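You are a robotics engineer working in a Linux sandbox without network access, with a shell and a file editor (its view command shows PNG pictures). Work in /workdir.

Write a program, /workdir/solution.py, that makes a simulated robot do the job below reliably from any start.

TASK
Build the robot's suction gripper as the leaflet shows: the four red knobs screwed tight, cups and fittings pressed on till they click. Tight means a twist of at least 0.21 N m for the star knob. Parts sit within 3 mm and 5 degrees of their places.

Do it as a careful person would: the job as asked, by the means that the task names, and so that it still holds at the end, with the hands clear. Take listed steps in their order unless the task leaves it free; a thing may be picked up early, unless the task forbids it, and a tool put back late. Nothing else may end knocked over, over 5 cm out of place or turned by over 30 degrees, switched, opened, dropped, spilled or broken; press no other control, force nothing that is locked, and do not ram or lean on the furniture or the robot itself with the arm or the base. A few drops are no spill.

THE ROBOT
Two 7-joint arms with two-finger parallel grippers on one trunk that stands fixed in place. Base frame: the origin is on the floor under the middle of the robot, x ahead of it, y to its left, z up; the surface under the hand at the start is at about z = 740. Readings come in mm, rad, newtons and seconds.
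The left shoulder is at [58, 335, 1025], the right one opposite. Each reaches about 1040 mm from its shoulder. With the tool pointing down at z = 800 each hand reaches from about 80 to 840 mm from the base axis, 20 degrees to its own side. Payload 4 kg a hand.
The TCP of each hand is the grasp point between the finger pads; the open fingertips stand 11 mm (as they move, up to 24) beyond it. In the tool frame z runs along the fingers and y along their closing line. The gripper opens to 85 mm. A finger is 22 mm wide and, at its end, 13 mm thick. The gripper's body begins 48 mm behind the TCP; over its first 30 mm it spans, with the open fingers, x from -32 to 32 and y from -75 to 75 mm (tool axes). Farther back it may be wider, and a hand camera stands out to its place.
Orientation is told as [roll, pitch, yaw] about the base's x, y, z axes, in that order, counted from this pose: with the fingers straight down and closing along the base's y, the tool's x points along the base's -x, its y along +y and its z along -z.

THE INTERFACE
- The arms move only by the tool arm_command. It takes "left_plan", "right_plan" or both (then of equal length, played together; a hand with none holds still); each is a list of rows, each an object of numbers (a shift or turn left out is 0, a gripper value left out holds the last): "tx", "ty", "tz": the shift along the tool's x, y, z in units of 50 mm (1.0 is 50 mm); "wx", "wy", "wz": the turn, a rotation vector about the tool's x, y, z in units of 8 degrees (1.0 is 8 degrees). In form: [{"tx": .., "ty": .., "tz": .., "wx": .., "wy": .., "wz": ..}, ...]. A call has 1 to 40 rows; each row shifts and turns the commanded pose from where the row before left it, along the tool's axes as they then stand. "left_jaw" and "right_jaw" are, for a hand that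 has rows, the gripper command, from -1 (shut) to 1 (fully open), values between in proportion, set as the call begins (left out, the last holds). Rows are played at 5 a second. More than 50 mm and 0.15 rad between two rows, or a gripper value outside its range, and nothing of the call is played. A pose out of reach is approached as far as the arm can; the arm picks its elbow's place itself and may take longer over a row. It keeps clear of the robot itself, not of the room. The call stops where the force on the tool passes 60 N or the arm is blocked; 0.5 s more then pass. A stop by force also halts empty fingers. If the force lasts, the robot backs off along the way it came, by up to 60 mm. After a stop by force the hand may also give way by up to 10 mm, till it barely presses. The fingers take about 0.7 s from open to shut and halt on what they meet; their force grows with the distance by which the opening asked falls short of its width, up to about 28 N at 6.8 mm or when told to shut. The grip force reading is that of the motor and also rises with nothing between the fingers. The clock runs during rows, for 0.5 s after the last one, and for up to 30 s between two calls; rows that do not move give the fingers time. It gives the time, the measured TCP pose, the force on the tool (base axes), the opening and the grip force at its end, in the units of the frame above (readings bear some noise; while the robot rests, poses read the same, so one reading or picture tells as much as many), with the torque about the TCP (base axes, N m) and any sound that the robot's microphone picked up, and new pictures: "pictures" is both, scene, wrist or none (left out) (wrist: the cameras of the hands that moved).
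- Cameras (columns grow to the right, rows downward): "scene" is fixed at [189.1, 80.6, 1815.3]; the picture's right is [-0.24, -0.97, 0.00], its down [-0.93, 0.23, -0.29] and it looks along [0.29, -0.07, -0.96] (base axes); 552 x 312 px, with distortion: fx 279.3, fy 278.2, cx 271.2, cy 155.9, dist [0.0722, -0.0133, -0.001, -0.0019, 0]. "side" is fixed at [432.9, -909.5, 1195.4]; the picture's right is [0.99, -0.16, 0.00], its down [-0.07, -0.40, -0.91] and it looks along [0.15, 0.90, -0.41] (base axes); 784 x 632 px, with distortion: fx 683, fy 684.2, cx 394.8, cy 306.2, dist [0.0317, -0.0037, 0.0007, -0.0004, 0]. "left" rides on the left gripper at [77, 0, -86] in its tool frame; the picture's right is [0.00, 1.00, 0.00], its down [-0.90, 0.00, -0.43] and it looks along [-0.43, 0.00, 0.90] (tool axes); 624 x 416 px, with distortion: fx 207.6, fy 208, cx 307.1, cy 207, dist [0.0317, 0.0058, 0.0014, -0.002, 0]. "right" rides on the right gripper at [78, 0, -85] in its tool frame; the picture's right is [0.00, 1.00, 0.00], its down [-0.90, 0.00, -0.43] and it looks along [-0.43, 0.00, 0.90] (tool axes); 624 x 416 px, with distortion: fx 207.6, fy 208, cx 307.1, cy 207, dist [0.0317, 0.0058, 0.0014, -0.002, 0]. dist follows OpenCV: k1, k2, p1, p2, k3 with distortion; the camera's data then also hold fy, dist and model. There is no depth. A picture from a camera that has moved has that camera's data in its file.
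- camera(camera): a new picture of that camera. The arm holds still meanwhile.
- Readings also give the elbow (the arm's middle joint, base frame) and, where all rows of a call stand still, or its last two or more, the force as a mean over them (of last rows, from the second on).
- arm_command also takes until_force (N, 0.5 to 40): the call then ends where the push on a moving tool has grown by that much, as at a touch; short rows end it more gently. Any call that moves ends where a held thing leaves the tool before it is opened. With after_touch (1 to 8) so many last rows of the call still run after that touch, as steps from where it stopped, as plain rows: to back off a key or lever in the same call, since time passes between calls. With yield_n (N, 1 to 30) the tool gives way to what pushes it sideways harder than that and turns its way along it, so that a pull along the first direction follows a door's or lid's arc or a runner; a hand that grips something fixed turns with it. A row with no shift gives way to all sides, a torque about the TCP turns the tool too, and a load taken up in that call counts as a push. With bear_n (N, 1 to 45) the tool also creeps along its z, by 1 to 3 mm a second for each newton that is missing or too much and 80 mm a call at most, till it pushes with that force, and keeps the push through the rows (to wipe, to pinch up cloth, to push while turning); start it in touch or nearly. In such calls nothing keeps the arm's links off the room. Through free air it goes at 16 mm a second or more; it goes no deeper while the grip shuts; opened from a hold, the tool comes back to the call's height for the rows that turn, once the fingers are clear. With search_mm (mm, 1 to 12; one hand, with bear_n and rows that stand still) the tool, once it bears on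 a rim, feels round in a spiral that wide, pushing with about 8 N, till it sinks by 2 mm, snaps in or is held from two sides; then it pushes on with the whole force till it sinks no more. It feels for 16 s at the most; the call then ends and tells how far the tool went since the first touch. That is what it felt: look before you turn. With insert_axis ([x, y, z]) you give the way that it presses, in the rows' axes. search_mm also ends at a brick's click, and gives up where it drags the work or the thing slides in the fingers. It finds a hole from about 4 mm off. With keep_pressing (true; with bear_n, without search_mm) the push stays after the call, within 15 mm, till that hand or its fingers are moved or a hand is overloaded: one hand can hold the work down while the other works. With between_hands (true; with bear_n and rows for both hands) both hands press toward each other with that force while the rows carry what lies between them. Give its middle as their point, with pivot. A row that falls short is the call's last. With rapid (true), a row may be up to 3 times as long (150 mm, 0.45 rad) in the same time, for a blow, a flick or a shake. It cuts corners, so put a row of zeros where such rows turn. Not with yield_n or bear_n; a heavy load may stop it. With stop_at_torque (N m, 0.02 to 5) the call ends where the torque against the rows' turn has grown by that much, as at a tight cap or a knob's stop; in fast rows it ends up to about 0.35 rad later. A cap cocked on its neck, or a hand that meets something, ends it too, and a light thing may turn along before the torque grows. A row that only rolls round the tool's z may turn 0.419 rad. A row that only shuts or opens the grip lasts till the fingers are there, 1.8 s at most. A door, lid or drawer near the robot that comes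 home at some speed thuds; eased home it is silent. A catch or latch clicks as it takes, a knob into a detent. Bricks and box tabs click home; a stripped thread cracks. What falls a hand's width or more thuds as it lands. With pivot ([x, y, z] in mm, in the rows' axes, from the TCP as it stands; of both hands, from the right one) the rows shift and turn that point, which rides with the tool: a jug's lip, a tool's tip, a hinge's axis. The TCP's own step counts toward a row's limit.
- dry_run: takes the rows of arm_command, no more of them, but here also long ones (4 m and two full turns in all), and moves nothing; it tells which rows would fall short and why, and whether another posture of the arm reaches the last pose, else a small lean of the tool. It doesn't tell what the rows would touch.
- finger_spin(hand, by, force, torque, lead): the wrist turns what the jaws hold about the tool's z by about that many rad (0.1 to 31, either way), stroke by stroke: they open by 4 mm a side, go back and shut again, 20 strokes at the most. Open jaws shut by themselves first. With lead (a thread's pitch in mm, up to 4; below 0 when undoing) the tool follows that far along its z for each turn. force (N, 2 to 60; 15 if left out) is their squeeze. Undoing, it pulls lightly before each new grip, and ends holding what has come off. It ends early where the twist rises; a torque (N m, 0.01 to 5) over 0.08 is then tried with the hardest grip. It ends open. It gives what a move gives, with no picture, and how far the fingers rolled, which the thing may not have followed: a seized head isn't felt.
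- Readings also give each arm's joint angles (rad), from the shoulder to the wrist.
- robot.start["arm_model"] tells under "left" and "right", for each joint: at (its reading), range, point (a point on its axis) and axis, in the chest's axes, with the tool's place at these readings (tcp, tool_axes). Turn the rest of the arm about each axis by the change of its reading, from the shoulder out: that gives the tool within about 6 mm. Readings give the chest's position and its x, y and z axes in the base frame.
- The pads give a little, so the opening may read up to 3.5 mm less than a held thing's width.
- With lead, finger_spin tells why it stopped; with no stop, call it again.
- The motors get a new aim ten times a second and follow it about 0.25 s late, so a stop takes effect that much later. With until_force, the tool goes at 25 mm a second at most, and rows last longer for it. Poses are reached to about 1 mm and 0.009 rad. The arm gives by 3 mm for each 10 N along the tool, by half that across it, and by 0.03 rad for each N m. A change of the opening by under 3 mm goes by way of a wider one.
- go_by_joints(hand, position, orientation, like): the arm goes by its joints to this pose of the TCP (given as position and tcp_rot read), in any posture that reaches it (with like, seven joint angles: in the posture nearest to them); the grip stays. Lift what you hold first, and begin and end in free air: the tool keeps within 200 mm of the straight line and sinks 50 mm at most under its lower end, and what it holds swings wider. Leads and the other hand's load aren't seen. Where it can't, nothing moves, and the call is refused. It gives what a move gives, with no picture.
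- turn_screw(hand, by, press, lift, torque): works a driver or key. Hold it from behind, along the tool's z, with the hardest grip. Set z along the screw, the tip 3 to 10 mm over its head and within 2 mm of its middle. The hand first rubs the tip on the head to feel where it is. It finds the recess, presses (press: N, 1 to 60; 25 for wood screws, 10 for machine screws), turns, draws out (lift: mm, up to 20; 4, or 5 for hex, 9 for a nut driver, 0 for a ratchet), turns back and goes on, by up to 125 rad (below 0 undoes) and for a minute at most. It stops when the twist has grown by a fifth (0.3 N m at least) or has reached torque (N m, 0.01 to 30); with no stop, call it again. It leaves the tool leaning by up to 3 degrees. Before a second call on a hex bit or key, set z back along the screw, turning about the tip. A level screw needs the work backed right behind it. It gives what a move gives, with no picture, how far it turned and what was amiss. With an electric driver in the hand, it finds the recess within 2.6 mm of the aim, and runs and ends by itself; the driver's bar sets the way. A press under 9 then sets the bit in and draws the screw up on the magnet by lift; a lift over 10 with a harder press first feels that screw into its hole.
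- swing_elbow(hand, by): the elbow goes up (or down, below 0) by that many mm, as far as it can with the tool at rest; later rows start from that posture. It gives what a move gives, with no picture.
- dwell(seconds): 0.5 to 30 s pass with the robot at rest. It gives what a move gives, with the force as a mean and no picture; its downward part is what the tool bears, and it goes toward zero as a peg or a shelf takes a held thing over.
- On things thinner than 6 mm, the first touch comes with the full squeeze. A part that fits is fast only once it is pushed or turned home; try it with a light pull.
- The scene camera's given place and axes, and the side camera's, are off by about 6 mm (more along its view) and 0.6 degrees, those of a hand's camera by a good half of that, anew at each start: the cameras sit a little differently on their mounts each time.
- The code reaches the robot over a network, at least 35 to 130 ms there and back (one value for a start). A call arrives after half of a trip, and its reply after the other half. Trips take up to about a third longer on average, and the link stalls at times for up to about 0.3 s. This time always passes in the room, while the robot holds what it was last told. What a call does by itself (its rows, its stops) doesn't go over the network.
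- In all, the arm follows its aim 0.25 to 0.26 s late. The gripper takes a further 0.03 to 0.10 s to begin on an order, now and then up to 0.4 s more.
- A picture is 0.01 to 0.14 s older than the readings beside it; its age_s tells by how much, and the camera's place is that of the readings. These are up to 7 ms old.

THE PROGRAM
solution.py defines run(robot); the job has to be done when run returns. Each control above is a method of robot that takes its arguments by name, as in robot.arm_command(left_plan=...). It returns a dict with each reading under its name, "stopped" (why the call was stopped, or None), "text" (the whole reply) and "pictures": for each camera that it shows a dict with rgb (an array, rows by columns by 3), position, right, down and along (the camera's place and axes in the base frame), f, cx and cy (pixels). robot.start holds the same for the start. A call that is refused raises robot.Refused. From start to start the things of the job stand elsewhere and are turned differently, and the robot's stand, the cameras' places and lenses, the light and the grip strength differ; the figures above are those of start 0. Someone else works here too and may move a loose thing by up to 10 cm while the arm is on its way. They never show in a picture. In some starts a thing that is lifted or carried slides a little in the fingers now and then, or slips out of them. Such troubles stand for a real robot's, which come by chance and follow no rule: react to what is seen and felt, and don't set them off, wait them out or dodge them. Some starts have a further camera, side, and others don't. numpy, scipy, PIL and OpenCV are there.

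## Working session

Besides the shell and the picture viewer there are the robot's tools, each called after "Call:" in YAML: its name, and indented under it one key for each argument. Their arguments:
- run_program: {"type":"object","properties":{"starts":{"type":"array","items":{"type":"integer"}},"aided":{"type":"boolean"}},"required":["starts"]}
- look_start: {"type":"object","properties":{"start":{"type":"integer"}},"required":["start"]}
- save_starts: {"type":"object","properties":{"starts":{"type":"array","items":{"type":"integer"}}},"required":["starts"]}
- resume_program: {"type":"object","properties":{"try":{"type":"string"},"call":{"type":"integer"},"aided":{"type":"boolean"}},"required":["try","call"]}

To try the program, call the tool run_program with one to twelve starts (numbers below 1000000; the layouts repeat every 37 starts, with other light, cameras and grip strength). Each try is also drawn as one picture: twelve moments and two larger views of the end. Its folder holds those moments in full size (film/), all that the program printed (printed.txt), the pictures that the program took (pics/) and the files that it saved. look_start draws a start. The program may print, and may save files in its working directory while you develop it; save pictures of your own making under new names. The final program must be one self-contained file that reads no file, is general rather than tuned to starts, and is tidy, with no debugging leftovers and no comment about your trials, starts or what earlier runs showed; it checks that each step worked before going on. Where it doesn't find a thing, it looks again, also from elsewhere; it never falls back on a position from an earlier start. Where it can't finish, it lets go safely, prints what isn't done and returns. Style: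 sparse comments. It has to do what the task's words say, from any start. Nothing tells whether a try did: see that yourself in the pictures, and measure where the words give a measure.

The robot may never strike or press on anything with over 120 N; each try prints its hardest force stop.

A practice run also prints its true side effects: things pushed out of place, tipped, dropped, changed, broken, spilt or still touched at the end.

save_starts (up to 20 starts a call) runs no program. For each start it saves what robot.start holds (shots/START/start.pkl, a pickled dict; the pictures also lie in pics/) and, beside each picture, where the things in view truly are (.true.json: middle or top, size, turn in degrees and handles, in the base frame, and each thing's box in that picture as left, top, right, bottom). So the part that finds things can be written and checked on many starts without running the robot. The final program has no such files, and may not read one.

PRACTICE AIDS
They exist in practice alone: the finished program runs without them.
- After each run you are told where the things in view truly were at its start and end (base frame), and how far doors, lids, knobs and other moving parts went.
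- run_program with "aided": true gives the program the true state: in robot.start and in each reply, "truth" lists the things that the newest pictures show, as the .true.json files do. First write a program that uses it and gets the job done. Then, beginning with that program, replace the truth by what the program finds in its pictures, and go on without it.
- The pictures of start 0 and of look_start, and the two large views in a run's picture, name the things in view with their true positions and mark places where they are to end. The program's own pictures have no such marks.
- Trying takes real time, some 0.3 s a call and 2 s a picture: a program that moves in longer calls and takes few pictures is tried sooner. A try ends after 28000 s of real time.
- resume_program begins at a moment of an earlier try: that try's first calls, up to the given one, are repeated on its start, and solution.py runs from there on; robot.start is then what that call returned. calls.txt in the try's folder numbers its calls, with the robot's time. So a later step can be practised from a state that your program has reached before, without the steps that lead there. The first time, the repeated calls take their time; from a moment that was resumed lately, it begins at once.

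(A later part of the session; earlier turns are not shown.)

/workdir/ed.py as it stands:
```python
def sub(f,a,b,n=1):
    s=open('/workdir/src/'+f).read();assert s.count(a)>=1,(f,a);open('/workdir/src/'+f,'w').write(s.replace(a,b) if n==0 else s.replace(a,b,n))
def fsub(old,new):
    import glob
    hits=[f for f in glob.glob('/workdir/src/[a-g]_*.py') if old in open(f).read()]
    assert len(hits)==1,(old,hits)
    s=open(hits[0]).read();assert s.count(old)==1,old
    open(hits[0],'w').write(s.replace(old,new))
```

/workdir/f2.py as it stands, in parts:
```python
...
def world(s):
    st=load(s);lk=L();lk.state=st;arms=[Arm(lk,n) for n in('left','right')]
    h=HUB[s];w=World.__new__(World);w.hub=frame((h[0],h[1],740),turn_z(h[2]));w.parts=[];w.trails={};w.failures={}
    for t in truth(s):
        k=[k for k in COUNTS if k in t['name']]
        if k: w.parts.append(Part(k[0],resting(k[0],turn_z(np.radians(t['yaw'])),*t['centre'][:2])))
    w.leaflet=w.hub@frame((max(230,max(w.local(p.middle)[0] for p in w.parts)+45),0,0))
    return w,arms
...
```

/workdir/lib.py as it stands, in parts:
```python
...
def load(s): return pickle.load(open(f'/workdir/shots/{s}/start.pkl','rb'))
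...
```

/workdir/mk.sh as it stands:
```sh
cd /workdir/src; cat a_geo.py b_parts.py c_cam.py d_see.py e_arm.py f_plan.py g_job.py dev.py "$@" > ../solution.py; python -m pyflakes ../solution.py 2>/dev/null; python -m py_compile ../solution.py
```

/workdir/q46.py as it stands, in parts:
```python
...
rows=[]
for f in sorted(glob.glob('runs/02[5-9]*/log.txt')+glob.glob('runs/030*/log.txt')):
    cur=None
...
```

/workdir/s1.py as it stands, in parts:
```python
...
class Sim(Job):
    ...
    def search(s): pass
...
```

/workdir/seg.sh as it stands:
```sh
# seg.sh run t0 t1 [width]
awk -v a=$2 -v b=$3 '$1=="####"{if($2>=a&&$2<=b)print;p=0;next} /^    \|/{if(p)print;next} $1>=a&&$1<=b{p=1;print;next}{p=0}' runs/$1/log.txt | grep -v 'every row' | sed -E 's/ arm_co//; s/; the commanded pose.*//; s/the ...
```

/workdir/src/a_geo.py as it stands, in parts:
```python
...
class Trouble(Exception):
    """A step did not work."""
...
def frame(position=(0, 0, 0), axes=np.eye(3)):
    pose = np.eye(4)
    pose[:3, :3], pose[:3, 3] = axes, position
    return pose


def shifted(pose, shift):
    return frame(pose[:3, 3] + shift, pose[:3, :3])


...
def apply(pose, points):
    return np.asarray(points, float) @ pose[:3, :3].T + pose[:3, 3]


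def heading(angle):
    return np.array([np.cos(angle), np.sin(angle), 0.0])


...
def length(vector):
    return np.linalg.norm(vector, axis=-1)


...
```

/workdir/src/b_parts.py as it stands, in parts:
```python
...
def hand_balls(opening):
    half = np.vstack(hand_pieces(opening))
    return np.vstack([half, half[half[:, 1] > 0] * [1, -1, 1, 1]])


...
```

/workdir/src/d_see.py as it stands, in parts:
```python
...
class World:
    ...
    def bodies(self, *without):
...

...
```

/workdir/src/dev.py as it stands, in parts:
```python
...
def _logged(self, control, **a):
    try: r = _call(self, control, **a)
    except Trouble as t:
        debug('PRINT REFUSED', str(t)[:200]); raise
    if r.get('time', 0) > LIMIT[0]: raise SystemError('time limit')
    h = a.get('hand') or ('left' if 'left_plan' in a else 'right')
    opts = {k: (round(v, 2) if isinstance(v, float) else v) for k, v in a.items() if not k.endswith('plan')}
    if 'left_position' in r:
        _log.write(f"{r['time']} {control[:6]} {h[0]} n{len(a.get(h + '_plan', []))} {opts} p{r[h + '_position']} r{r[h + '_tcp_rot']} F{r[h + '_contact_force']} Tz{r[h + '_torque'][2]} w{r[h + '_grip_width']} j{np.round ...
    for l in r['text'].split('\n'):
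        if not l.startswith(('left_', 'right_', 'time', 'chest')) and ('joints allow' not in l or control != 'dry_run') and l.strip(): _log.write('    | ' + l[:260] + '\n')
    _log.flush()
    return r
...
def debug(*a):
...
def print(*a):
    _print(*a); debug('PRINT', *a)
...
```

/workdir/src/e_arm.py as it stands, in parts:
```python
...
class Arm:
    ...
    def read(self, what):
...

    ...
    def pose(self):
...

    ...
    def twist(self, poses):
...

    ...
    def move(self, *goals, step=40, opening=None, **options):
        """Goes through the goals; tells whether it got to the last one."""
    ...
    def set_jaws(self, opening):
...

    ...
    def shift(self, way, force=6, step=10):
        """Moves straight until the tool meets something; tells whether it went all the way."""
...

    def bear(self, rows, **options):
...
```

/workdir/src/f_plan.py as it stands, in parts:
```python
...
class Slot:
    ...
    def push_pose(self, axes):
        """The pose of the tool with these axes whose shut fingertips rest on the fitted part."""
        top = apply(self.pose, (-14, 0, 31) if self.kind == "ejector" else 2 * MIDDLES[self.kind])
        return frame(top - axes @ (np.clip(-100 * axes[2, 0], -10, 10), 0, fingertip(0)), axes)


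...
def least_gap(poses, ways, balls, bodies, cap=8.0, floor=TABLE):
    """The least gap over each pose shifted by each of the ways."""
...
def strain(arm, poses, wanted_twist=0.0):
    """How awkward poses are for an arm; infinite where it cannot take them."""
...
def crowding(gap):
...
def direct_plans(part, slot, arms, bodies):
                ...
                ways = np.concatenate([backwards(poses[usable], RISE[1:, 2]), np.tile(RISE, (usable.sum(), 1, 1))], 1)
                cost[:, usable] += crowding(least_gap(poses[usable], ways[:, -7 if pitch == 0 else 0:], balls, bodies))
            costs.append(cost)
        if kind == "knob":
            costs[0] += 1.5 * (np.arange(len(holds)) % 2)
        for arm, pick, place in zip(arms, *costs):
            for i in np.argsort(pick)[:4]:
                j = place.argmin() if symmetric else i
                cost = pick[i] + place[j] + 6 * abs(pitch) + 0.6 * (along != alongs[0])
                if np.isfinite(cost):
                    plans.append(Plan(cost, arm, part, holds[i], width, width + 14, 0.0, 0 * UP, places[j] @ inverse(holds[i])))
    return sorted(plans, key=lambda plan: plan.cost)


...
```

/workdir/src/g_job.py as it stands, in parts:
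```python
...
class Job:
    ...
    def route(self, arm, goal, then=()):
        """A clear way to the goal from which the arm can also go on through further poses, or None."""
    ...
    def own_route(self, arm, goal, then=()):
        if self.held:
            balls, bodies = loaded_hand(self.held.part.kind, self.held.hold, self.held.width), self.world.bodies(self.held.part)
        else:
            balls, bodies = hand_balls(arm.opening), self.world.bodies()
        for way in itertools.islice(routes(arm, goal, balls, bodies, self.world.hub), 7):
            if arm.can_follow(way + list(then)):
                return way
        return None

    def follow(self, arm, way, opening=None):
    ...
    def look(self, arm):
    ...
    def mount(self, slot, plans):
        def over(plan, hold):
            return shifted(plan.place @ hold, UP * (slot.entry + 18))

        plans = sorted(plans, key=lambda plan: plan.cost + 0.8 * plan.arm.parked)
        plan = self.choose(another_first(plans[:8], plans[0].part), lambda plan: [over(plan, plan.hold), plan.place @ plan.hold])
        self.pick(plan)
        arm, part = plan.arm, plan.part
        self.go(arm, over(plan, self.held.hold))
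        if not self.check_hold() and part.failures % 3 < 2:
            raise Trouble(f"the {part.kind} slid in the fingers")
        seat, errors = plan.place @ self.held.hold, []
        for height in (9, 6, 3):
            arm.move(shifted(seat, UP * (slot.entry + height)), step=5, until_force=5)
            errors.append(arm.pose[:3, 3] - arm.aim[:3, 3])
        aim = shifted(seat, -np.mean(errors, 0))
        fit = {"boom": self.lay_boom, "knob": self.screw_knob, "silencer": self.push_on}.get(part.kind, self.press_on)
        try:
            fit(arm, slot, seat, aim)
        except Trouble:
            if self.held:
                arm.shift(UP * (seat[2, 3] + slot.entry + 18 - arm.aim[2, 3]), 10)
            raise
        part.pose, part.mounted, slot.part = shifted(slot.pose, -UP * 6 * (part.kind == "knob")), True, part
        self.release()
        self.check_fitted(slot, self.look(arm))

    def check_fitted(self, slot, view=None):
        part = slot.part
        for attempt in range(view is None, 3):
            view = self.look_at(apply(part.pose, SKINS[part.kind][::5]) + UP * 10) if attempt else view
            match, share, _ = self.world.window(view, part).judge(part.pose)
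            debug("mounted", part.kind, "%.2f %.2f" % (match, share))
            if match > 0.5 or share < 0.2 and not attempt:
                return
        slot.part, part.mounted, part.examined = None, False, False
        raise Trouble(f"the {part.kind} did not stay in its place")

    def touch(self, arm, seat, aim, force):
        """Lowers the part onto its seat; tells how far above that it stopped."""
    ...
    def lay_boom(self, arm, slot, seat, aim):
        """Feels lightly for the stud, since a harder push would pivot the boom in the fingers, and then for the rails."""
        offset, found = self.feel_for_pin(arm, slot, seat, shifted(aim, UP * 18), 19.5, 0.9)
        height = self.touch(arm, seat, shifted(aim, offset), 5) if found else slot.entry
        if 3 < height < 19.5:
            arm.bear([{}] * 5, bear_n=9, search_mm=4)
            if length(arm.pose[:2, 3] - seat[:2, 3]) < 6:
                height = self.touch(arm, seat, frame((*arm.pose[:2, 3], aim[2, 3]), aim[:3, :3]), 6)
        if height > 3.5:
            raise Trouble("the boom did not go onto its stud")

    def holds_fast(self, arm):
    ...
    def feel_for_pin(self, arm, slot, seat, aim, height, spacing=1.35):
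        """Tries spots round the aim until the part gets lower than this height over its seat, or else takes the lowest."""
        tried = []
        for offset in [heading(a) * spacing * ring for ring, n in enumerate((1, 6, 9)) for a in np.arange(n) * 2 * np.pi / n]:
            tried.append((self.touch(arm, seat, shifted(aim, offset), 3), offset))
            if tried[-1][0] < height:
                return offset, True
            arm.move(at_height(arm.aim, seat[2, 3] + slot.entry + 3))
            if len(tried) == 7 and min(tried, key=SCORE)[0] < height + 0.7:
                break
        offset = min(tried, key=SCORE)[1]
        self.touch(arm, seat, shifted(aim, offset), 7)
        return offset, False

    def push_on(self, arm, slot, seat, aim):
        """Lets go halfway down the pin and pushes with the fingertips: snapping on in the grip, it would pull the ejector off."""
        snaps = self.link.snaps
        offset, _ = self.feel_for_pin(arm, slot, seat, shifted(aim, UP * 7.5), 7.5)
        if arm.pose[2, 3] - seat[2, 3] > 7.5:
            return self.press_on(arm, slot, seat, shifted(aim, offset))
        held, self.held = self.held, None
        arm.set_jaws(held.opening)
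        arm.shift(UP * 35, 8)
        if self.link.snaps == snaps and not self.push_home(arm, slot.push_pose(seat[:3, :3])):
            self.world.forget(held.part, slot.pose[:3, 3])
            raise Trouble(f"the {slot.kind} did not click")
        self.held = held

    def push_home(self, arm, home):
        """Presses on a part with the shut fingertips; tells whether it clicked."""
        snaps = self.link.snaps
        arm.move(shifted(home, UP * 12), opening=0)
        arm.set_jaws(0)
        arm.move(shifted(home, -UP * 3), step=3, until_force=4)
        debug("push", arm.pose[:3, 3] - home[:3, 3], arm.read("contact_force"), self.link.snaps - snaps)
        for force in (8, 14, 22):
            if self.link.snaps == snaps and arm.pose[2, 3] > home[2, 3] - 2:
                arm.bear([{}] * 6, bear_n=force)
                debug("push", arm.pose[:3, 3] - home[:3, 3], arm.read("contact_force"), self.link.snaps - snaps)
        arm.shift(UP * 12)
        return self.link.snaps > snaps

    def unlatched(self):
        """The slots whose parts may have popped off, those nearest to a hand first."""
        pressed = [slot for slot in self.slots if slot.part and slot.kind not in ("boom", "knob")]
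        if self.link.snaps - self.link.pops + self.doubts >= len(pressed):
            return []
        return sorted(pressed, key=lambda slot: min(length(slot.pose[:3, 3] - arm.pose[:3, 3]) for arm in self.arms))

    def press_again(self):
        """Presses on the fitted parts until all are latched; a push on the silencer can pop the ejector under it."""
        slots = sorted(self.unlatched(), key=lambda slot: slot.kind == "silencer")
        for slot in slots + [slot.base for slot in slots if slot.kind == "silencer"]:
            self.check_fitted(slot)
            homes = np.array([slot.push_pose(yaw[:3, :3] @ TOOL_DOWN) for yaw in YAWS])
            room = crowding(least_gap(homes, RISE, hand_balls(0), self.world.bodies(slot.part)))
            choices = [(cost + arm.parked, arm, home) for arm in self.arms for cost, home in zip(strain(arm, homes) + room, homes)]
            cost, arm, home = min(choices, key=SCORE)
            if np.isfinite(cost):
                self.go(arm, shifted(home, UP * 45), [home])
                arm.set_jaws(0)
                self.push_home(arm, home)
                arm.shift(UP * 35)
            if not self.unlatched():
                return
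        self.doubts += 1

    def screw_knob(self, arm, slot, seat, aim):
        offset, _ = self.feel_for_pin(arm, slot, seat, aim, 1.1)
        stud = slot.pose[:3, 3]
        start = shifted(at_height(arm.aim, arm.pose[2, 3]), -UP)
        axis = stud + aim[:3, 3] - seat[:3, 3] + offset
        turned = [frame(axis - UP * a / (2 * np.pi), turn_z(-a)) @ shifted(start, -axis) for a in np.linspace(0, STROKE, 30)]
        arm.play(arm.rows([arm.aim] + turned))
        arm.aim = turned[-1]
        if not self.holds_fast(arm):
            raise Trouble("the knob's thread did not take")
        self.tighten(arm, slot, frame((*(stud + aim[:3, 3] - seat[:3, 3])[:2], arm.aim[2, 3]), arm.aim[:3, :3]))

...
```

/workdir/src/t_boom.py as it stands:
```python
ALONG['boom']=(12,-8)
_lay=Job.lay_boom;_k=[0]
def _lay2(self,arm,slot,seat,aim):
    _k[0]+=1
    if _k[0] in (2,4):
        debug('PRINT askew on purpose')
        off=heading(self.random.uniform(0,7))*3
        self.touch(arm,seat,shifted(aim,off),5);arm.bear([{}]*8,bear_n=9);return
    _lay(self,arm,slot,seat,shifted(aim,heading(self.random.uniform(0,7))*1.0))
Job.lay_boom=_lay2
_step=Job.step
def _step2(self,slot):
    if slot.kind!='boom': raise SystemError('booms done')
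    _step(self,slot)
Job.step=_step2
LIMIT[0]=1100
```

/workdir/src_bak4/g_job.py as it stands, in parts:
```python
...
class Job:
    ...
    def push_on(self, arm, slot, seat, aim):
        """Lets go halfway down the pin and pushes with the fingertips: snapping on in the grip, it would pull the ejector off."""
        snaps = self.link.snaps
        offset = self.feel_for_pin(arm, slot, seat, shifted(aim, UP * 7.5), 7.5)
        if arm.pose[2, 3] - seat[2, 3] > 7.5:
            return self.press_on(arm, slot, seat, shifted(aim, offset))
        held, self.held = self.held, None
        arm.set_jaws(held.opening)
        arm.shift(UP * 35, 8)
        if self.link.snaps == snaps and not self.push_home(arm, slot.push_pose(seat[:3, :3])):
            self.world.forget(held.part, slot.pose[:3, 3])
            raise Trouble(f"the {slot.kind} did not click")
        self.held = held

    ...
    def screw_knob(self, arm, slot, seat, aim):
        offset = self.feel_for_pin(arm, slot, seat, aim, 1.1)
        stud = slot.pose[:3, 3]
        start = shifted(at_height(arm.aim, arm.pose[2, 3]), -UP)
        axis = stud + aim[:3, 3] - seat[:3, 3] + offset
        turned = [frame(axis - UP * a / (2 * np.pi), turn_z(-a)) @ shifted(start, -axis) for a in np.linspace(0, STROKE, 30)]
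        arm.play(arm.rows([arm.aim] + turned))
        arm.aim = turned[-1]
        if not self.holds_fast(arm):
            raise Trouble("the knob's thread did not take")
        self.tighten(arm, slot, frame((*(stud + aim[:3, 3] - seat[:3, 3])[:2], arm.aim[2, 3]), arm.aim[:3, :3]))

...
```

View /workdir/v/a.png

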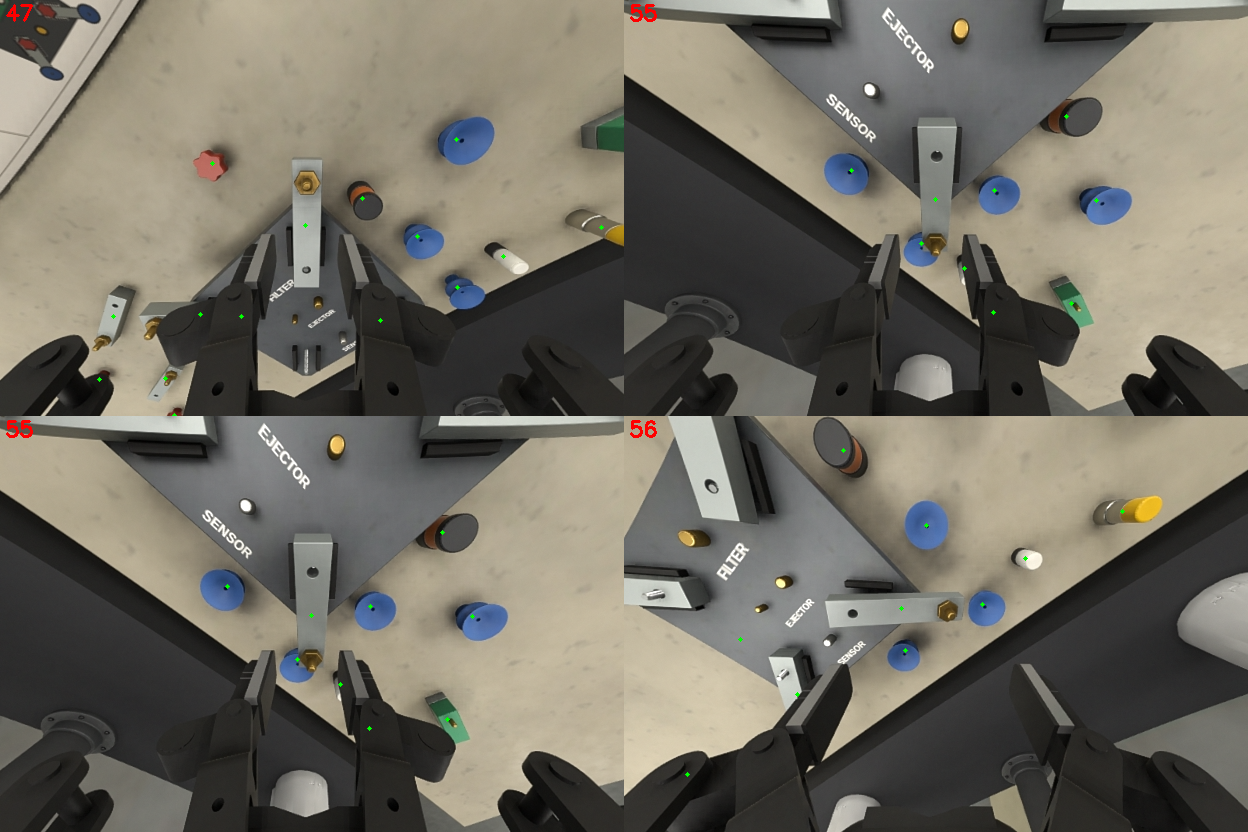

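```bash
cd /workdir; python - <<'E'
from ed import fsub,sub
fsub('''        top = apply(self.pose, (-14, 0, 31) if self.kind == "ejector" else 2 * MIDDLES[self.kind])''',
'''        top = apply(self.pose, {"boom": (-54, 0, 16), "ejector": (-14, 0, 31)}.get(self.kind, 2 * MIDDLES[self.kind]))''')
fsub('0.6 * (along != alongs[0])','0.05 * abs(along - alongs[0])')
fsub('''        self.check_fitted(slot, self.look(arm))

    def check_fitted''','''        self.check_fitted(slot, self.look(arm))
        if part.kind == "boom" and not self.press(slot):
            self.reopen(slot)

    def reopen(self, slot):
        slot.part.mounted = slot.part.examined = False
        slot.part = None
        raise Trouble(f"the {slot.kind} did not stay in its place")

    def check_fitted''')
fsub('''        slot.part, part.mounted, part.examined = None, False, False
        raise Trouble(f"the {part.kind} did not stay in its place")''','''        self.reopen(slot)''')
fsub('''        offset, found = self.feel_for_pin(arm, slot, seat, shifted(aim, UP * 18), 19.5, 0.9)
        height = self.touch(arm, seat, shifted(aim, offset), 5) if found else slot.entry
        if 3 < height < 19.5:
            arm.bear([{}] * 5, bear_n=9, search_mm=4)
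            if length(arm.pose[:2, 3] - seat[:2, 3]) < 6:
                height = self.touch(arm, seat, frame((*arm.pose[:2, 3], aim[2, 3]), aim[:3, :3]), 6)
        if height > 3.5:
            raise Trouble("the boom did not go onto its stud")
''','''        def lower(force):
            return self.touch(arm, seat, shifted(aim, (arm.pose[:3, 3] - seat[:3, 3]) * [1, 1, 0]), force)

        self.feel_for_pin(arm, slot, seat, shifted(aim, UP * 18), 19.5, 0.9)
        if arm.pose[2, 3] - seat[2, 3] > 19.5:
            raise Trouble("the boom did not go onto its stud")
        if lower(5) > 3:
            arm.bear([{}] * 5, bear_n=9, search_mm=4)
            if length(arm.pose[:2, 3] - seat[:2, 3]) > 6 or lower(6) > 4.5:
                raise Trouble("the boom did not go down between its rails")
''')
fsub('return offset, True','return offset')
fsub('return offset, False','return offset')
fsub('offset, _ = self.feel_for_pin(arm, slot, seat, shifted(aim, UP * 7.5)','offset = self.feel_for_pin(arm, slot, seat, shifted(aim, UP * 7.5)')
fsub('offset, _ = self.feel_for_pin(arm, slot, seat, aim, 1.1)','offset = self.feel_for_pin(arm, slot, seat, aim, 1.1)')
fsub('not self.push_home(arm, slot.push_pose(seat[:3, :3]))','not self.push_home(arm, slot, slot.push_pose(seat[:3, :3]))')
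s=open('src/g_job.py').read()
a=s.index('    def push_home(');b=s.index('    def unlatched(')
s=s[:a]+'''    def push_home(self, arm, slot, home):
        """Presses on a part with the shut fingertips; tells whether it clicked or, if it is a boom, lies flat."""
        def done():
            return abs(arm.pose[2, 3] - home[2, 3]) < 1.5 if slot.kind == "boom" else self.link.snaps > snaps

        snaps = self.link.snaps
        arm.move(shifted(home, UP * (slot.entry + 3)), opening=0)
        arm.set_jaws(0)
        arm.move(shifted(home, -UP * 3), step=3, until_force=4)
        debug("push", arm.pose[:3, 3] - home[:3, 3], arm.read("contact_force"), self.link.snaps - snaps)
        for force in (8, 14, 22):
            if not done() and arm.pose[2, 3] > home[2, 3] - 2:
                arm.bear([{}] * 6, bear_n=force)
                debug("push", arm.pose[:3, 3] - home[:3, 3], arm.read("contact_force"), self.link.snaps - snaps)
        seated = done()
        arm.shift(UP * 12)
        return seated

    def press(self, slot):
        """Takes the hand that suits best to a fitted part and pushes that home."""
        homes = np.array([slot.push_pose(yaw[:3, :3] @ TOOL_DOWN) for yaw in YAWS])
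        room = crowding(least_gap(homes, RISE, hand_balls(0), self.world.bodies(slot.part)))
        choices = [(cost + 3 * arm.parked + 0.3 * abs(arm.twist(home) - arm.twist(arm.aim)), arm, home)
                   for arm in self.arms for cost, home in zip(strain(arm, homes) + room, homes) if np.isfinite(cost)]
        for _, arm, home in sorted(choices, key=SCORE)[:6]:
            way = self.route(arm, shifted(home, UP * 45), [home])
            if way:
                self.follow(arm, way)
                arm.set_jaws(0)
                seated = self.push_home(arm, slot, home)
                arm.move(shifted(arm.aim, UP * 35))
                return seated
        raise Trouble(f"the {slot.kind} cannot be pressed")

'''+s[b:]
a=s.index('            homes = np.array([slot.push_pose',s.index('def press_again'));b=s.index('            if not self.unlatched():')
s=s[:a]+'            self.press(slot)\n'+s[b:]
open('src/g_job.py','w').write(s)
E
grep -n 'def press_again' -A 12 src/g_job.py
```

```text
480:    def press_again(self):
481-        """Presses on the fitted parts until all are latched; a push on the silencer can pop the ejector under it."""
482-        slots = sorted(self.unlatched(), key=lambda slot: slot.kind == "silencer")
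483-        for slot in slots + [slot.base for slot in slots if slot.kind == "silencer"]:
484-            self.check_fitted(slot)
485-            self.press(slot)
486-            if not self.unlatched():
487-                return
488-        self.doubts += 1
489-
490-    def screw_knob(self, arm, slot, seat, aim):
491-        offset = self.feel_for_pin(arm, slot, seat, aim, 1.1)
492-        stud = slot.pose[:3, 3]
```

```bash
cd /workdir; python - <<'E'
from ed import fsub,sub
fsub('''        raise Trouble(f"the {slot.kind} cannot be pressed")
''','''        return None
''')
fsub('''"""Takes the hand that suits best to a fitted part and pushes that home."""''','''"""Pushes a fitted part home with the hand that suits best; tells whether it is seated, or None if no hand gets there."""''')
fsub('''part.kind == "boom" and not self.press(slot):''','''part.kind == "boom" and self.press(slot) is False:''')
sub('t_boom.py',"heading(self.random.uniform(0,7))*3","heading(self.random.uniform(0,7))*2.2")
sub('t_boom.py',"ALONG['boom']=(12,-8)","ALONG['boom']=(12,)")
E
sh mk.sh t_boom.py
```

```text
(no output)
```

Call:
run_program:
  starts: [29,66,1]
  aided: true

```text
start 29: the program ran to its end; ended at 1050 s after 551 calls; force stops 0; side effects: none; picture: runs/036_start29/film.png
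truly, at the start (base frame, mm): gripper boom middle [276.0, 152.0, 755.0], turned -50.0 degrees; gripper boom middle [418.0, 341.0, 755.0], turned -79.0 degrees; gripper boom middle [571.0, 286.0, 755.0], turned 90.0 degrees; gripper boom middle [543.0, 92.0, 755.0], turned -17.0 degrees; star knob middle [343.0, 435.0, 750.0], turned 75.0 degrees; bellows cup middle [431.0, -222.0, 755.0], turned 47.0 degrees; star knob middle [420.0, 125.0, 750.0], turned 118.0 degrees; bellows cup middle [362.0, -137.0, 755.0], turned 23.0 degrees; star knob middle [582.0, -37.0, 750.0], turned 25.0 degrees; bellows cup middle [273.0, -18.0, 755.0], turned -49.0 degrees; star knob middle [500.0, 407.0, 750.0], turned 119.0 degrees; bellows cup middle [260.0, -130.0, 755.0], turned -145.0 degrees; vacuum filter middle [448.0, -123.0, 761.0], turned 179.0 degrees; vacuum ejector middle [335.0, -336.0, 760.0], turned 77.0 degrees; exhaust silencer middle [272.0, -192.0, 759.0], turned 174.0 degrees; panel sensor middle [341.0, -81.0, 763.0], turned -82.0 degrees
truly, at the end (base frame, mm): gripper boom middle [489.0, -80.0, 815.0], turned -45.0 degrees; gripper boom middle [331.0, 78.0, 815.0], turned 135.0 degrees; gripper boom middle [489.0, 79.0, 815.0], turned 45.0 degrees; gripper boom middle [330.0, -79.0, 815.0], turned -136.0 degrees; star knob middle [343.0, 435.0, 750.0], turned 75.0 degrees; bellows cup middle [431.0, -222.0, 755.0], turned 47.0 degrees; star knob middle [420.0, 125.0, 750.0], turned 118.0 degrees; bellows cup middle [362.0, -137.0, 755.0], turned 23.0 degrees; star knob middle [582.0, -37.0, 750.0], turned 25.0 degrees; bellows cup middle [273.0, -18.0, 755.0], turned -49.0 degrees; star knob middle [500.0, 407.0, 750.0], turned 119.0 degrees; bellows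 cup middle [328.0, -225.0, 755.0], turned -88.0 degrees; vacuum filter middle [448.0, -123.0, 761.0], turned 179.0 degrees; vacuum ejector middle [335.0, -336.0, 760.0], turned 77.0 degrees; exhaust silencer middle [272.0, -192.0, 759.0], turned 174.0 degrees; panel sensor middle [251.0, -277.0, 763.0], turned -125.0 degrees
the sensor is not as it was; trying again.
the boom did not stay in its place; trying again.
the boom was not gripped; trying again.
the boom did not stay in its place; trying again.
the boom is not as it was; trying again.
    ^^^^^^^^^^^^^^^^^^^^^^^^^^^^^^^
SystemError: booms done

real 1025 sim 1050 cpu 208

start 66: the program ran to its end; ended at 148 s after 45 calls; force stops 0; side effects: none; picture: runs/036_start66/film.png
truly, at the start (base frame, mm): gripper boom middle [276.0, 152.0, 755.0], turned -50.0 degrees; gripper boom middle [418.0, 341.0, 755.0], turned -79.0 degrees; gripper boom middle [571.0, 286.0, 755.0], turned 90.0 degrees; gripper boom middle [543.0, 92.0, 755.0], turned -17.0 degrees; star knob middle [343.0, 435.0, 750.0], turned 75.0 degrees; bellows cup middle [431.0, -222.0, 755.0], turned 47.0 degrees; star knob middle [420.0, 125.0, 750.0], turned 118.0 degrees; bellows cup middle [362.0, -137.0, 755.0], turned 23.0 degrees; star knob middle [582.0, -37.0, 750.0], turned 25.0 degrees; bellows cup middle [273.0, -18.0, 755.0], turned -49.0 degrees; star knob middle [500.0, 407.0, 750.0], turned 119.0 degrees; bellows cup middle [260.0, -130.0, 755.0], turned -145.0 degrees; vacuum filter middle [448.0, -123.0, 761.0], turned 179.0 degrees; vacuum ejector middle [335.0, -336.0, 760.0], turned 77.0 degrees; exhaust silencer middle [272.0, -192.0, 759.0], turned 174.0 degrees; panel sensor middle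 [341.0, -81.0, 763.0], turned -82.0 degrees
truly, at the end (base frame, mm): gripper boom middle [276.0, 152.0, 755.0], turned -50.0 degrees; gripper boom middle [418.0, 341.0, 755.0], turned -79.0 degrees; gripper boom middle [571.0, 286.0, 755.0], turned 90.0 degrees; gripper boom middle [543.0, 92.0, 755.0], turned -17.0 degrees; star knob middle [343.0, 435.0, 750.0], turned 75.0 degrees; bellows cup middle [431.0, -222.0, 755.0], turned 47.0 degrees; star knob middle [420.0, 125.0, 750.0], turned 118.0 degrees; bellows cup middle [362.0, -137.0, 755.0], turned 23.0 degrees; star knob middle [582.0, -37.0, 750.0], turned 25.0 degrees; bellows cup middle [273.0, -18.0, 755.0], turned -49.0 degrees; star knob middle [500.0, 407.0, 750.0], turned 119.0 degrees; bellows cup middle [260.0, -130.0, 755.0], turned -145.0 degrees; vacuum filter middle [448.0, -123.0, 761.0], turned 179.0 degrees; vacuum ejector middle [335.0, -336.0, 760.0], turned 77.0 degrees; exhaust silencer middle [272.0, -192.0, 759.0], turned 174.0 degrees
Stopping: the arm was stopped on its way.
Not fitted: boom, boom, boom, boom, knob, knob, knob, knob, cup, cup, cup, cup, filter, ejector, silencer, sensor.
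real 130 sim 148 cpu 34

start 1: the program ran to its end; ended at 1101 s after 618 calls; force stops 0; side effects: none; picture: runs/036_start1/film.png
truly, at the start (base frame, mm): gripper boom middle [265.0, 697.0, 755.0], turned -101.0 degrees; gripper boom middle [399.0, 555.0, 755.0], turned 48.0 degrees; gripper boom middle [583.0, 592.0, 755.0], turned 169.0 degrees; gripper boom middle [473.0, 879.0, 755.0], turned 16.0 degrees; star knob middle [484.0, 707.0, 750.0], turned 33.0 degrees; bellows cup middle [277.0, 506.0, 755.0], turned -96.0 degrees; star knob middle [227.0, 575.0, 750.0], turned 147.0 degrees; bellows cup middle [428.0, 153.0, 755.0], turned -157.0 degrees; star knob middle [280.0, 422.0, 750.0], turned -50.0 degrees; bellows cup middle [368.0, 74.0, 755.0], turned 97.0 degrees; star knob middle [530.0, 537.0, 750.0], turned 157.0 degrees; bellows cup middle [594.0, 395.0, 755.0], turned 101.0 degrees; vacuum filter middle [314.0, -77.0, 761.0], turned -4.0 degrees; vacuum ejector middle [689.0, 121.0, 760.0], turned 179.0 degrees; exhaust silencer middle [497.0, 289.0, 759.0], turned -91.0 degrees; panel sensor middle [407.0, 291.0, 763.0], turned -10.0 degrees
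truly, at the end (base frame, mm): gripper boom middle [502.0, -51.0, 755.0], turned 15.0 degrees; gripper boom middle [489.0, 479.0, 815.0], turned 45.0 degrees; gripper boom middle [331.0, 478.0, 815.0], turned 135.0 degrees; gripper boom middle [489.0, 321.0, 815.0], turned -44.0 degrees; star knob middle [484.0, 707.0, 750.0], turned 33.0 degrees; bellows cup middle [324.0, 625.0, 755.0], turned -82.0 degrees; star knob middle [226.0, 578.0, 750.0], turned 145.0 degrees; bellows cup middle [428.0, 153.0, 755.0], turned -157.0 degrees; star knob middle [376.0, 124.0, 750.0], turned -33.0 degrees; bellows cup middle [368.0, 74.0, 755.0], turned 97.0 degrees; star knob middle [399.0, 675.0, 750.0], turned 164.0 degrees; bellows cup middle [594.0, 395.0, 755.0], turned 101.0 degrees; vacuum filter middle [314.0, -77.0, 761.0], turned -4.0 degrees; vacuum ejector middle [689.0, 121.0, 760.0], turned 179.0 degrees; exhaust silencer middle [524.0, 201.0, 759.0], turned -60.0 degrees; panel sensor middle [499.0, 99.0, 763.0], turned 19.0 degrees
the boom did not stay in its place; trying again.
the boom is not as it was; trying again.
the boom is not as it was; trying again.
the boom did not stay in its place; trying again.
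the boom slipped out of the fingers; trying again.
the boom did not stay in its place; trying again.
the boom was not gripped; trying again.
the boom slipped out of the fingers; trying again.
    ^^^^^^^^^^^^^^^^^^^^^^^^^^^^^^^
SystemError: time limit

real 1070 sim 1101 cpu 220
```

```bash
cd /workdir; grep -v 'joints allow\|every row' runs/036_start66/log.txt | tail -22 | cut -c1-260; grep -h 'push\|askew\|stay' runs/036_start29/log.txt runs/036_start1/log.txt | cut -c6-60 | sed -E 's/(\.[0-9])[0-9]+/\1/g; s/  +/ /g' | tr '\n' ';'
```

```text
73.5 arm_co r n2 {'pictures': 'wrist'} p[401.2, 19.7, 891.0] r[0.0, 0.002, 1.75] F[-0.4, -0.1, 0.2] Tz0.01 w85.3 j[0.8, 0.6, 0.1, 1.6, -0.1, 1.0, -2.1] v9
81.2 arm_co r n28 {'right_jaw': 1.0} p[490.3, -60.9, 1045.2] r[0.0, -0.002, -1.564] F[0.8, 0.2, 0.3] Tz-0.04 w85.3 j[0.3, 0.5, -0.5, 1.2, 0.2, 1.5, 0.8] v10
82.2 arm_co r n2 {'pictures': 'wrist'} p[490.2, -60.9, 1044.9] r[0.0, -0.003, -1.567] F[-0.8, 0.8, -0.7] Tz-0.01 w85.3 j[0.3, 0.5, -0.5, 1.2, 0.2, 1.5, 0.8] v10
84.4 arm_co r n8 {'right_jaw': 1.0} p[490.1, -270.3, 1044.2] r[0.002, 0.002, -1.567] F[-0.6, -0.9, 0.5] Tz-0.03 w85.3 j[-0.2, 0.3, -0.5, 1.5, 0.2, 1.3, 1.3] v11
85.5 arm_co r n2 {'pictures': 'wrist'} p[490.2, -270.0, 1043.7] r[0.0, -0.004, -1.567] F[0.5, 1.4, -0.8] Tz0.0 w85.3 j[-0.2, 0.3, -0.5, 1.5, 0.2, 1.4, 1.3] v11
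87.7 arm_co r n8 {'right_jaw': 1.0} p[488.8, -480.6, 1045.3] r[0.004, 0.009, -1.574] F[-0.1, 0.0, 0.7] Tz-0.03 w85.3 j[-0.6, 0.4, -0.4, 1.4, 0.1, 1.4, 1.8] v12
88.7 arm_co r n2 {'pictures': 'wrist'} p[488.6, -479.9, 1045.3] r[0.002, 0.005, -1.574] F[-0.4, -0.4, 0.0] Tz0.02 w85.3 j[-0.6, 0.4, -0.4, 1.4, 0.1, 1.4, 1.8] v12
91.7 arm_co r n12 {'right_jaw': 1.0} p[382.4, -634.7, 1089.9] r[0.0, 0.0, -2.749] F[0.0, 0.1, -0.1] Tz0.0 w85.3 j[-0.8, 0.3, -0.1, 1.3, 0.0, 1.5, 1.1] v13
95.7 arm_co l n17 {'left_jaw': 1.0} p[489.0, 59.8, 1045.6] r[0.0, -0.007, 1.576] F[0.8, 0.4, 0.3] Tz-0.01 w85.4 j[0.3, 0.5, -0.5, 1.2, 0.3, 1.5, 0.8] v13
96.7 arm_co l n2 {'pictures': 'wrist'} p[488.2, 60.7, 1045.3] r[-0.002, -0.005, 1.576] F[-0.6, 0.1, 0.7] Tz-0.02 w85.4 j[0.3, 0.5, -0.5, 1.2, 0.3, 1.5, 0.8] v13
99.0 arm_co l n8 {'left_jaw': 1.0} p[491.0, 271.2, 1047.1] r[0.002, 0.003, 1.573] F[0.8, -0.4, 0.2] Tz-0.01 w85.4 j[-0.2, 0.4, -0.5, 1.5, 0.2, 1.4, 1.3] v14
100.0 arm_co l n2 {'pictures': 'wrist'} p[491.1, 270.7, 1047.0] r[0.002, 0.002, 1.574] F[-0.2, 0.0, 0.3] Tz-0.02 w85.4 j[-0.2, 0.4, -0.5, 1.5, 0.2, 1.4, 1.3] v14
102.2 arm_co l n8 {'left_jaw': 1.0} p[488.1, 480.0, 1041.8] r[0.002, 0.005, 1.573] F[0.5, -0.8, 0.8] Tz0.0 w85.4 j[-0.6, 0.4, -0.4, 1.4, 0.2, 1.4, 1.8] v15
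103.2 arm_co l n2 {'pictures': 'wrist'} p[489.0, 480.5, 1041.3] r[0.002, 0.004, 1.574] F[-0.5, 0.0, -0.7] Tz-0.02 w85.4 j[-0.6, 0.4, -0.4, 1.4, 0.2, 1.4, 1.8] v15
132.5 arm_co l n28 {} p[562.8, 138.1, 858.6] r[-0.358, -0.497, -1.697] F[0.1, 0.1, -0.3] Tz-0.04 w85.4 j[0.2, 1.0, 0.1, 1.1, -0.5, 1.5, -1.3] v16
133.5 arm_co l n2 {'pictures': 'wrist'} p[562.8, 138.3, 858.7] r[-0.358, -0.497, -1.697] F[0.7, -0.8, 0.2] Tz0.0 w85.4 j[0.2, 1.0, 0.1, 1.1, -0.5, 1.5, -1.3] v16
142.7 arm_co l n36 {} p[233.8, -134.2, 840.9] r[-0.347, -0.455, 1.597] F[-0.4, 0.3, -0.2] Tz-0.02 w85.4 j[1.3, 0.9, -0.2, 1.2, 0.5, 1.5, -0.1] v17
    | left hand out of reach, approached as far as the arm can: row 36 (row 36: the arm would meet the other arm; short by 17.0 mm and 0.0 rad)
#### 143 PRINT Stopping: the arm was stopped on its way.
148.4 arm_co l n21 {} p[381.2, 634.8, 1091.3] r[-0.002, 0.003, 2.749] F[0.5, -0.8, 0.3] Tz0.03 w85.4 j[-0.2, 0.4, 0.9, 1.4, -0.3, 1.5, 1.4] v17
#### 148 PRINT Not fitted: boom, boom, boom, boom, knob, knob, knob, knob, cup, cup, cup, cup, filter, ejector, silencer, sensor.
#### 148 PRINT real 130 sim 148 cpu 34
412 push [-0.8 0.2 -0.3] [0.5 0.2 1.5] 0;435 PRINT askew on purpose;454 push [ 0.8 0.1 -0.2] [-0.9 -0.5 0.7] 0;533 PRINT the boom did not stay in its place; trying ag;809 PRINT askew on purpose;828 PRINT the boom did not stay in its place; trying ag;979 push [-1.1 -0. -0.2] [-1.3 0. 0.6] 0;1048 push [0.1 0.3 0.3] [ 0.6 -0.5 0.3] 0;261 push [ 0.5 1.2 -0.4] [-0.3 0.1 0.8] 0;285 PRINT askew on purpose;302 push [ 0.1 -0.7 23.0] [ 0.4 -1.1 0. ] 0;304 push [-0.1 -0.7 12.8] [-0.8 -0.1 0.4] 0;306 push [ 0.2 -0.9 -0.5] [-3.8 -0.4 13.8] 0;382 PRINT the boom did not stay in its place; trying ag;623 PRINT askew on purpose;643 PRINT the boom did not stay in its place; trying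 ag;774 push [-1.4 0.3 -0.2] [0.4 0.5 0.8] 0;837 PRINT the boom did not stay in its place; trying ag;
```

```bash
cd /workdir; sh seg.sh 036_start29 512 533 130 | grep -v '^####.*\(slid\|truth\)\|TOUCH'; sh seg.sh 036_start1 362 382 130| grep -v '^####.*\(slid\|truth\)\|TOUCH';  sh seg.sh 036_start1 815 837 130 | grep '^####'
```

```text
513.0 r n4 {'until_force': 3} p[324.0,88.4,850.8] r[0.007,-0.004,-0.778] F[-0.1,-0.5,-0.7] Tz-0.01 w22.1 v53
    | right joints allow a turn about the tool's z of: [5.236,-2.618]
#### 513 touch [ 2.74  0.25 20.05] [-0.1 -0.5 -0.7]
513.9 r n1 {} p[323.2,89.2,857.6] r[0.007,-0.004,-0.778] F[-0.2,0.0,-1.0] Tz0.04 w22.1 v53
    | right joints allow a turn about the tool's z of: [5.061,-2.618]
514.7 r n1 {} p[321.8,89.9,858.4] r[0.007,-0.005,-0.778] F[0.5,0.1,-1.1] Tz0.01 w22.1 v53
    | right joints allow a turn about the tool's z of: [5.061,-2.618]
516.2 r n4 {'until_force': 3} p[322.9,90.2,848.9] r[0.007,-0.005,-0.778] F[-1.0,0.1,0.1] Tz-0.04 w22.1 v53
    | right joints allow a turn about the tool's z of: [5.236,-2.618]
#### 516 touch [ 1.64  2.05 18.15] [-1.   0.1  0.1]
517.1 r n1 {} p[323.8,90.4,848.9] r[0.005,-0.005,-0.778] F[-0.9,-0.6,0.7] Tz0.0 w22.1 v53
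    | right joints allow a turn about the tool's z of: [5.236,-2.618]
519.3 r n8 {'until_force': 5} p[322.4,91.4,830.7] r[0.007,-0.007,-0.778] F[-0.7,0.0,5.5] Tz-0.02 w22.1 v53
    | right joints allow a turn about the tool's z of: [5.236,-2.618]
#### 519 touch [ 1.14  3.25 -0.05] [-0.7  0.   5.5]
520.8 r n1 {'right_jaw': -0.15} p[322.1,91.4,830.6] r[0.006,-0.007,-0.779] F[0.2,-0.4,-0.4] Tz0.0 w36.4 v53
    | right joints allow a turn about the tool's z of: [5.236,-2.618]
522.6 r n3 {'until_force': 8} p[323.9,89.6,858.9] r[0.007,-0.007,-0.778] F[-0.2,0.2,-0.2] Tz-0.02 w36.4 v53
    | right joints allow a turn about the tool's z of: [5.061,-2.618]
523.4 r n1 {} p[322.2,88.5,882.7] r[0.007,-0.007,-0.778] F[-0.3,-0.3,-0.1] Tz-0.05 w36.4 v53
    | right joints allow a turn about the tool's z of: [5.061,-2.618]
524.4 r n2 {'pictures': 'wrist'} p[322.4,88.6,882.5] r[0.005,-0.007,-0.778] F[0.5,-0.1,-1.1] Tz0.01 w36.4 v53
    | right joints allow a turn about the tool's z of: [5.061,-2.618]
#### 524 mounted boom 0.21 0.63
528.4 r n14 {} p[326.9,99.1,891.5] r[-0.005,-0.001,-2.587] F[0.6,-0.8,-0.2] Tz0.01 w36.4 v54
    | right joints allow a turn about the tool's z of: [3.491,-4.363]
529.8 r n1 {'right_jaw': 1.0} p[327.0,99.2,891.7] r[-0.005,-0.001,-2.585] F[-1.5,1.1,0.4] Tz-0.02 w85.1 v54
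    | right joints allow a turn about the tool's z of: [3.491,-4.363]
530.9 r n2 {'pictures': 'wrist'} p[327.0,99.2,891.7] r[-0.005,-0.001,-2.585] F[0.4,0.2,-0.3] Tz0.01 w85.1 v54
    | right joints allow a turn about the tool's z of: [3.491,-4.363]
#### 531 mounted boom 0.19 0.60
532.3 r n1 {} p[310.2,90.7,893.2] r[0.003,0.0,-2.538] F[0.4,1.2,-0.5] Tz-0.01 w85.1 v55
    | right joints allow a turn about the tool's z of: [3.142,-4.363]
#### 533 mounted boom 0.20 0.61
#### 533 PRINT the boom did not stay in its place; trying again.
362.4 l n7 {'until_force': 5} p[326.3,487.9,851.0] r[-0.002,0.005,2.361] F[-0.3,-0.1,-1.2] Tz-0.01 w21.9 v42
    | left joints allow a turn about the tool's z of: [3.142,-5.76]
#### 362 touch [ 3.81  0.77 18.5 ] [-0.3 -0.1 -1.2]
366.5 l n5 {'bear_n': 9,'search_mm': 4} p[325.7,488.5,835.2] r[0.006,0.058,2.353] F[-1.5,-0.1,-0.2] Tz-0.01 w21.9 v42
    | left joints allow a turn about the tool's z of: [2.967,-5.76]
    | the left tool went since the first touch: [-0.3,0.9,-11.6]
    | stopped in row 5 : it sank and bears again,or is held from two sides
367.3 l n1 {} p[327.1,490.0,835.6] r[-0.004,0.002,2.359] F[-1.3,0.7,2.1] Tz-0.02 w21.9 v42
    | left joints allow a turn about the tool's z of: [3.142,-5.76]
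368.5 l n2 {'until_force': 6} p[328.3,490.2,834.5] r[-0.003,-0.002,2.359] F[-1.6,0.6,0.6] Tz-0.04 w21.9 v42
    | left joints allow a turn about the tool's z of: [3.142,-5.76]
#### 368 touch [5.81 3.07 2.  ] [-1.6  0.6  0.6]
369.5 l n1 {'left_jaw': -0.15} p[329.2,489.9,834.7] r[-0.003,-0.002,2.359] F[0.3,1.8,-0.1] Tz-0.01 w36.9 v42
    | left joints allow a turn about the tool's z of: [3.142,-5.76]
371.4 l n3 {'until_force': 8} p[327.6,490.3,865.0] r[-0.003,-0.002,2.359] F[0.2,0.4,-0.5] Tz0.01 w36.6 v42
    | left joints allow a turn about the tool's z of: [3.316,-5.934]
372.1 l n1 {} p[328.1,488.3,890.6] r[-0.005,0.0,2.359] F[-0.3,0.7,0.2] Tz0.0 w36.6 v42
    | left joints allow a turn about the tool's z of: [1.745,-5.934]
373.1 l n2 {'pictures': 'wrist'} p[328.3,488.4,890.1] r[-0.003,-0.002,2.359] F[-0.3,0.9,-0.3] Tz-0.03 w36.6 v42
    | left joints allow a turn about the tool's z of: [1.745,-5.934]
#### 373 mounted boom 0.26 0.53
376.1 l n10 {} p[318.5,494.5,874.3] r[0.002,0.0,-2.718] F[-0.5,0.6,-0.2] Tz-0.04 w36.6 v43
    | left joints allow a turn about the tool's z of: [4.363,-4.712]
377.5 l n1 {'left_jaw': 1.0} p[318.4,494.5,874.3] r[0.002,-0.002,-2.719] F[0.4,0.6,-0.3] Tz-0.02 w85.4 v43
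    | left joints allow a turn about the tool's z of: [4.363,-4.712]
378.5 l n2 {'pictures': 'wrist'} p[318.4,494.5,874.3] r[0.002,-0.002,-2.719] F[0.2,-0.1,0.6] Tz-0.06 w85.4 v43
    | left joints allow a turn about the tool's z of: [4.363,-4.712]
#### 378 mounted boom 0.24 0.60
381.5 l n9 {} p[309.2,492.5,873.1] r[0.0,0.002,2.48] F[0.0,-0.4,-0.6] Tz-0.03 w85.4 v44
    | left joints allow a turn about the tool's z of: [3.316,-5.934]
#### 382 mounted boom 0.26 0.54
#### 382 PRINT the boom did not stay in its place; trying again.
#### 817 touch [ 0.37 -1.22 19.44] [-0.1 -0.2 -0.5]
#### 820 touch [ 2.57 -1.12  2.34] [ 0.1 -0.9  1.4]
#### 825 mounted boom 0.17 0.63
#### 833 mounted boom 0.17 0.51
#### 837 mounted boom 0.08 0.58
#### 837 PRINT the boom did not stay in its place; trying again.
```

```bash
cd /workdir; python - <<'E'
from ed import sub
sub('dev.py',"""and ('joints allow' not in l or control != 'dry_run') and""","""and 'joints allow a turn' not in l and""")
import glob,re,pickle,numpy as np,collections
c=collections.Counter()
for f in sorted(glob.glob('runs/029*/log.txt')+glob.glob('runs/030*/log.txt')):
    hub=pickle.load(open(f.replace('log.txt','hub.pkl'),'rb'));cur=False
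    for l in open(f):
        if l[0].isdigit(): last=l
        t=l.split()
        if t[0]=='####' and t[2]=='step': cur=t[3]==t[4]=='boom'
        if t[0]=='####' and t[2]=='touch' and cur:
            p=np.array(eval(re.search(r' p(\[[^\]]*\])',last).group(1)));c[int(round((np.hypot(*(p-hub[:3,3])[:2])-112)/4)*4)]+=1;cur=False
print(sorted(c.items()))
E
cat s1.py | head -60
```

```text
# planner-only simulation: s1.py layouts... (m12 = mirrored)
from tl import *
G=mod('a_geo.py','b_parts.py','c_cam.py','d_see.py','e_arm.py','f_plan.py','g_job.py');G['debug']=lambda *a:None;globals().update(G)
import f2
np.set_printoptions(suppress=True,precision=0,linewidth=200)
class L: pass
class Done(Exception): pass
def make(name):
    s=int(name.lstrip('m'));w0,_=f2.world(s);lk=L();lk.state=load(s)
    M=np.diag([1,-1,1,1.]) if name[0]=='m' else np.eye(4);mir=lambda T:M@T@M
    w=World.__new__(World);w.hub=mir(w0.hub);w.trails={};w.failures={};w.leaflet=mir(w0.leaflet);w.parts=[Part(p.kind,mir(p.pose),1) for p in w0.parts]
    j=Sim.__new__(Sim);j.link=lk;j.both=[SimArm(lk,n) for n in('left','right')];j.world=w;j.held=None;j.slots=leaflet_steps(w.hub);j.log=[];j.views=[]
    j.arms=[a for a in j.both if a.spare_reach(frame(w.hub[:3,3]+UP*130,TOOL_DOWN))>-25];j.random=np.random.default_rng(0)
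    for a in j.both: a.at=a.aim=a.rest_pose();a.parked=True;a.open=85
    return j
class SimArm(Arm):
    at=None
    pose=property(lambda s:s.at if s.at is not None else Arm.pose.fget(s))
    opening=property(lambda s:s.open)
    def read(s,w): return np.array([0,.5,0,1.4,0,1.4,-s.side*s.twist(s.aim)]) if w=='joint angles' else Arm.read(s,w)
    def can_follow(s,g): return True
    def move(s,*g,**k): s.at=s.aim=g[-1];s.parked=False;return True
    def set_jaws(s,o): s.open=o;return o
    def unwind(s): pass
class Sim(Job):
    def look(s,arm): pass
    def look_at(s,*a,**k): pass
    def search(s): pass
    def examine(s,p): p.examined=True;p.sureness=1
    def check_hold(s): return True
    def check_grip(s): pass
    def pick(s,plan):
        T=grip_pose(plan.part,plan.hold,plan.skew);plan.arm.move(shifted(T,plan.way_out+UP*22));plan.arm.open=plan.width;s.held=plan
        s.log.append('%s:%s%s'%(plan.part.kind[:3],plan.arm.name[0],'/%.0f'%np.degrees(lean_of(T)) if lean_of(T)>.3 else ''))
    def rake(s,part,strokes): s.log.append('RAKE(%s %.1f)'%(part.kind,strokes[0].plan.cost));Job.rake(s,part,strokes)
    def mount(s,slot,plans):
        plans=sorted(plans,key=lambda p:p.cost+.8*p.arm.parked);plan=s.choose(plans[:8]);s.pick(plan);s.log.pop()
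        s.go(plan.arm,shifted(plan.place@plan.hold,UP*(slot.entry+18)));plan.arm.move(plan.place@plan.hold)
        p=plan.part;p.pose,p.mounted,slot.part=shifted(slot.pose,-UP*6*(p.kind=='knob')),True,p;s.release();s.log.append('.')
    def step(s,slot):
        s.n=getattr(s,'n',0)+1
        if s.n>40: raise Done
        Job.step(s,slot)
    def survey(s): pass
if __name__=='__main__':
  for name in sys.argv[1:]:
    j=make(name);t0=time.time();G['print']=lambda m:j.log.append('['+m[:44]+']')
    try: j.build();r='ok'
    except (Trouble,Done) as e: r='FAIL '+str(e)
    print(name,r,'%.0fs'%(time.time()-t0),' '.join(j.log).replace('. ','.')[:420],flush=True)Traceback (most recent call last):
  File "<stdin>", line 10, in <module>
IndexError: list index out of range
```

```bash
cd /workdir; python - <<'E'
import glob,re,pickle,numpy as np,collections
c=collections.Counter()
for f in sorted(glob.glob('runs/029*/log.txt')+glob.glob('runs/030*/log.txt')):
    hub=pickle.load(open(f.replace('log.txt','hub.pkl'),'rb'));cur=False
    for l in open(f):
        if l[0].isdigit(): last=l
        t=l.split()+['']*5
        if t[0]=='####' and t[2]=='step': cur=t[3]==t[4]=='boom'
        if t[0]=='####' and t[2]=='touch' and cur:
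            p=np.array(eval(re.search(r' p(\[[^\]]*\])',last).group(1)));c[int(round((np.hypot(*(p-hub[:3,3])[:2])-112)/4)*4)]+=1;cur=False
print(sorted(c.items()))
E
```

```text
[(-4, 1), (0, 2), (4, 5), (8, 9), (12, 69), (16, 8), (20, 2), (24, 1)]
```

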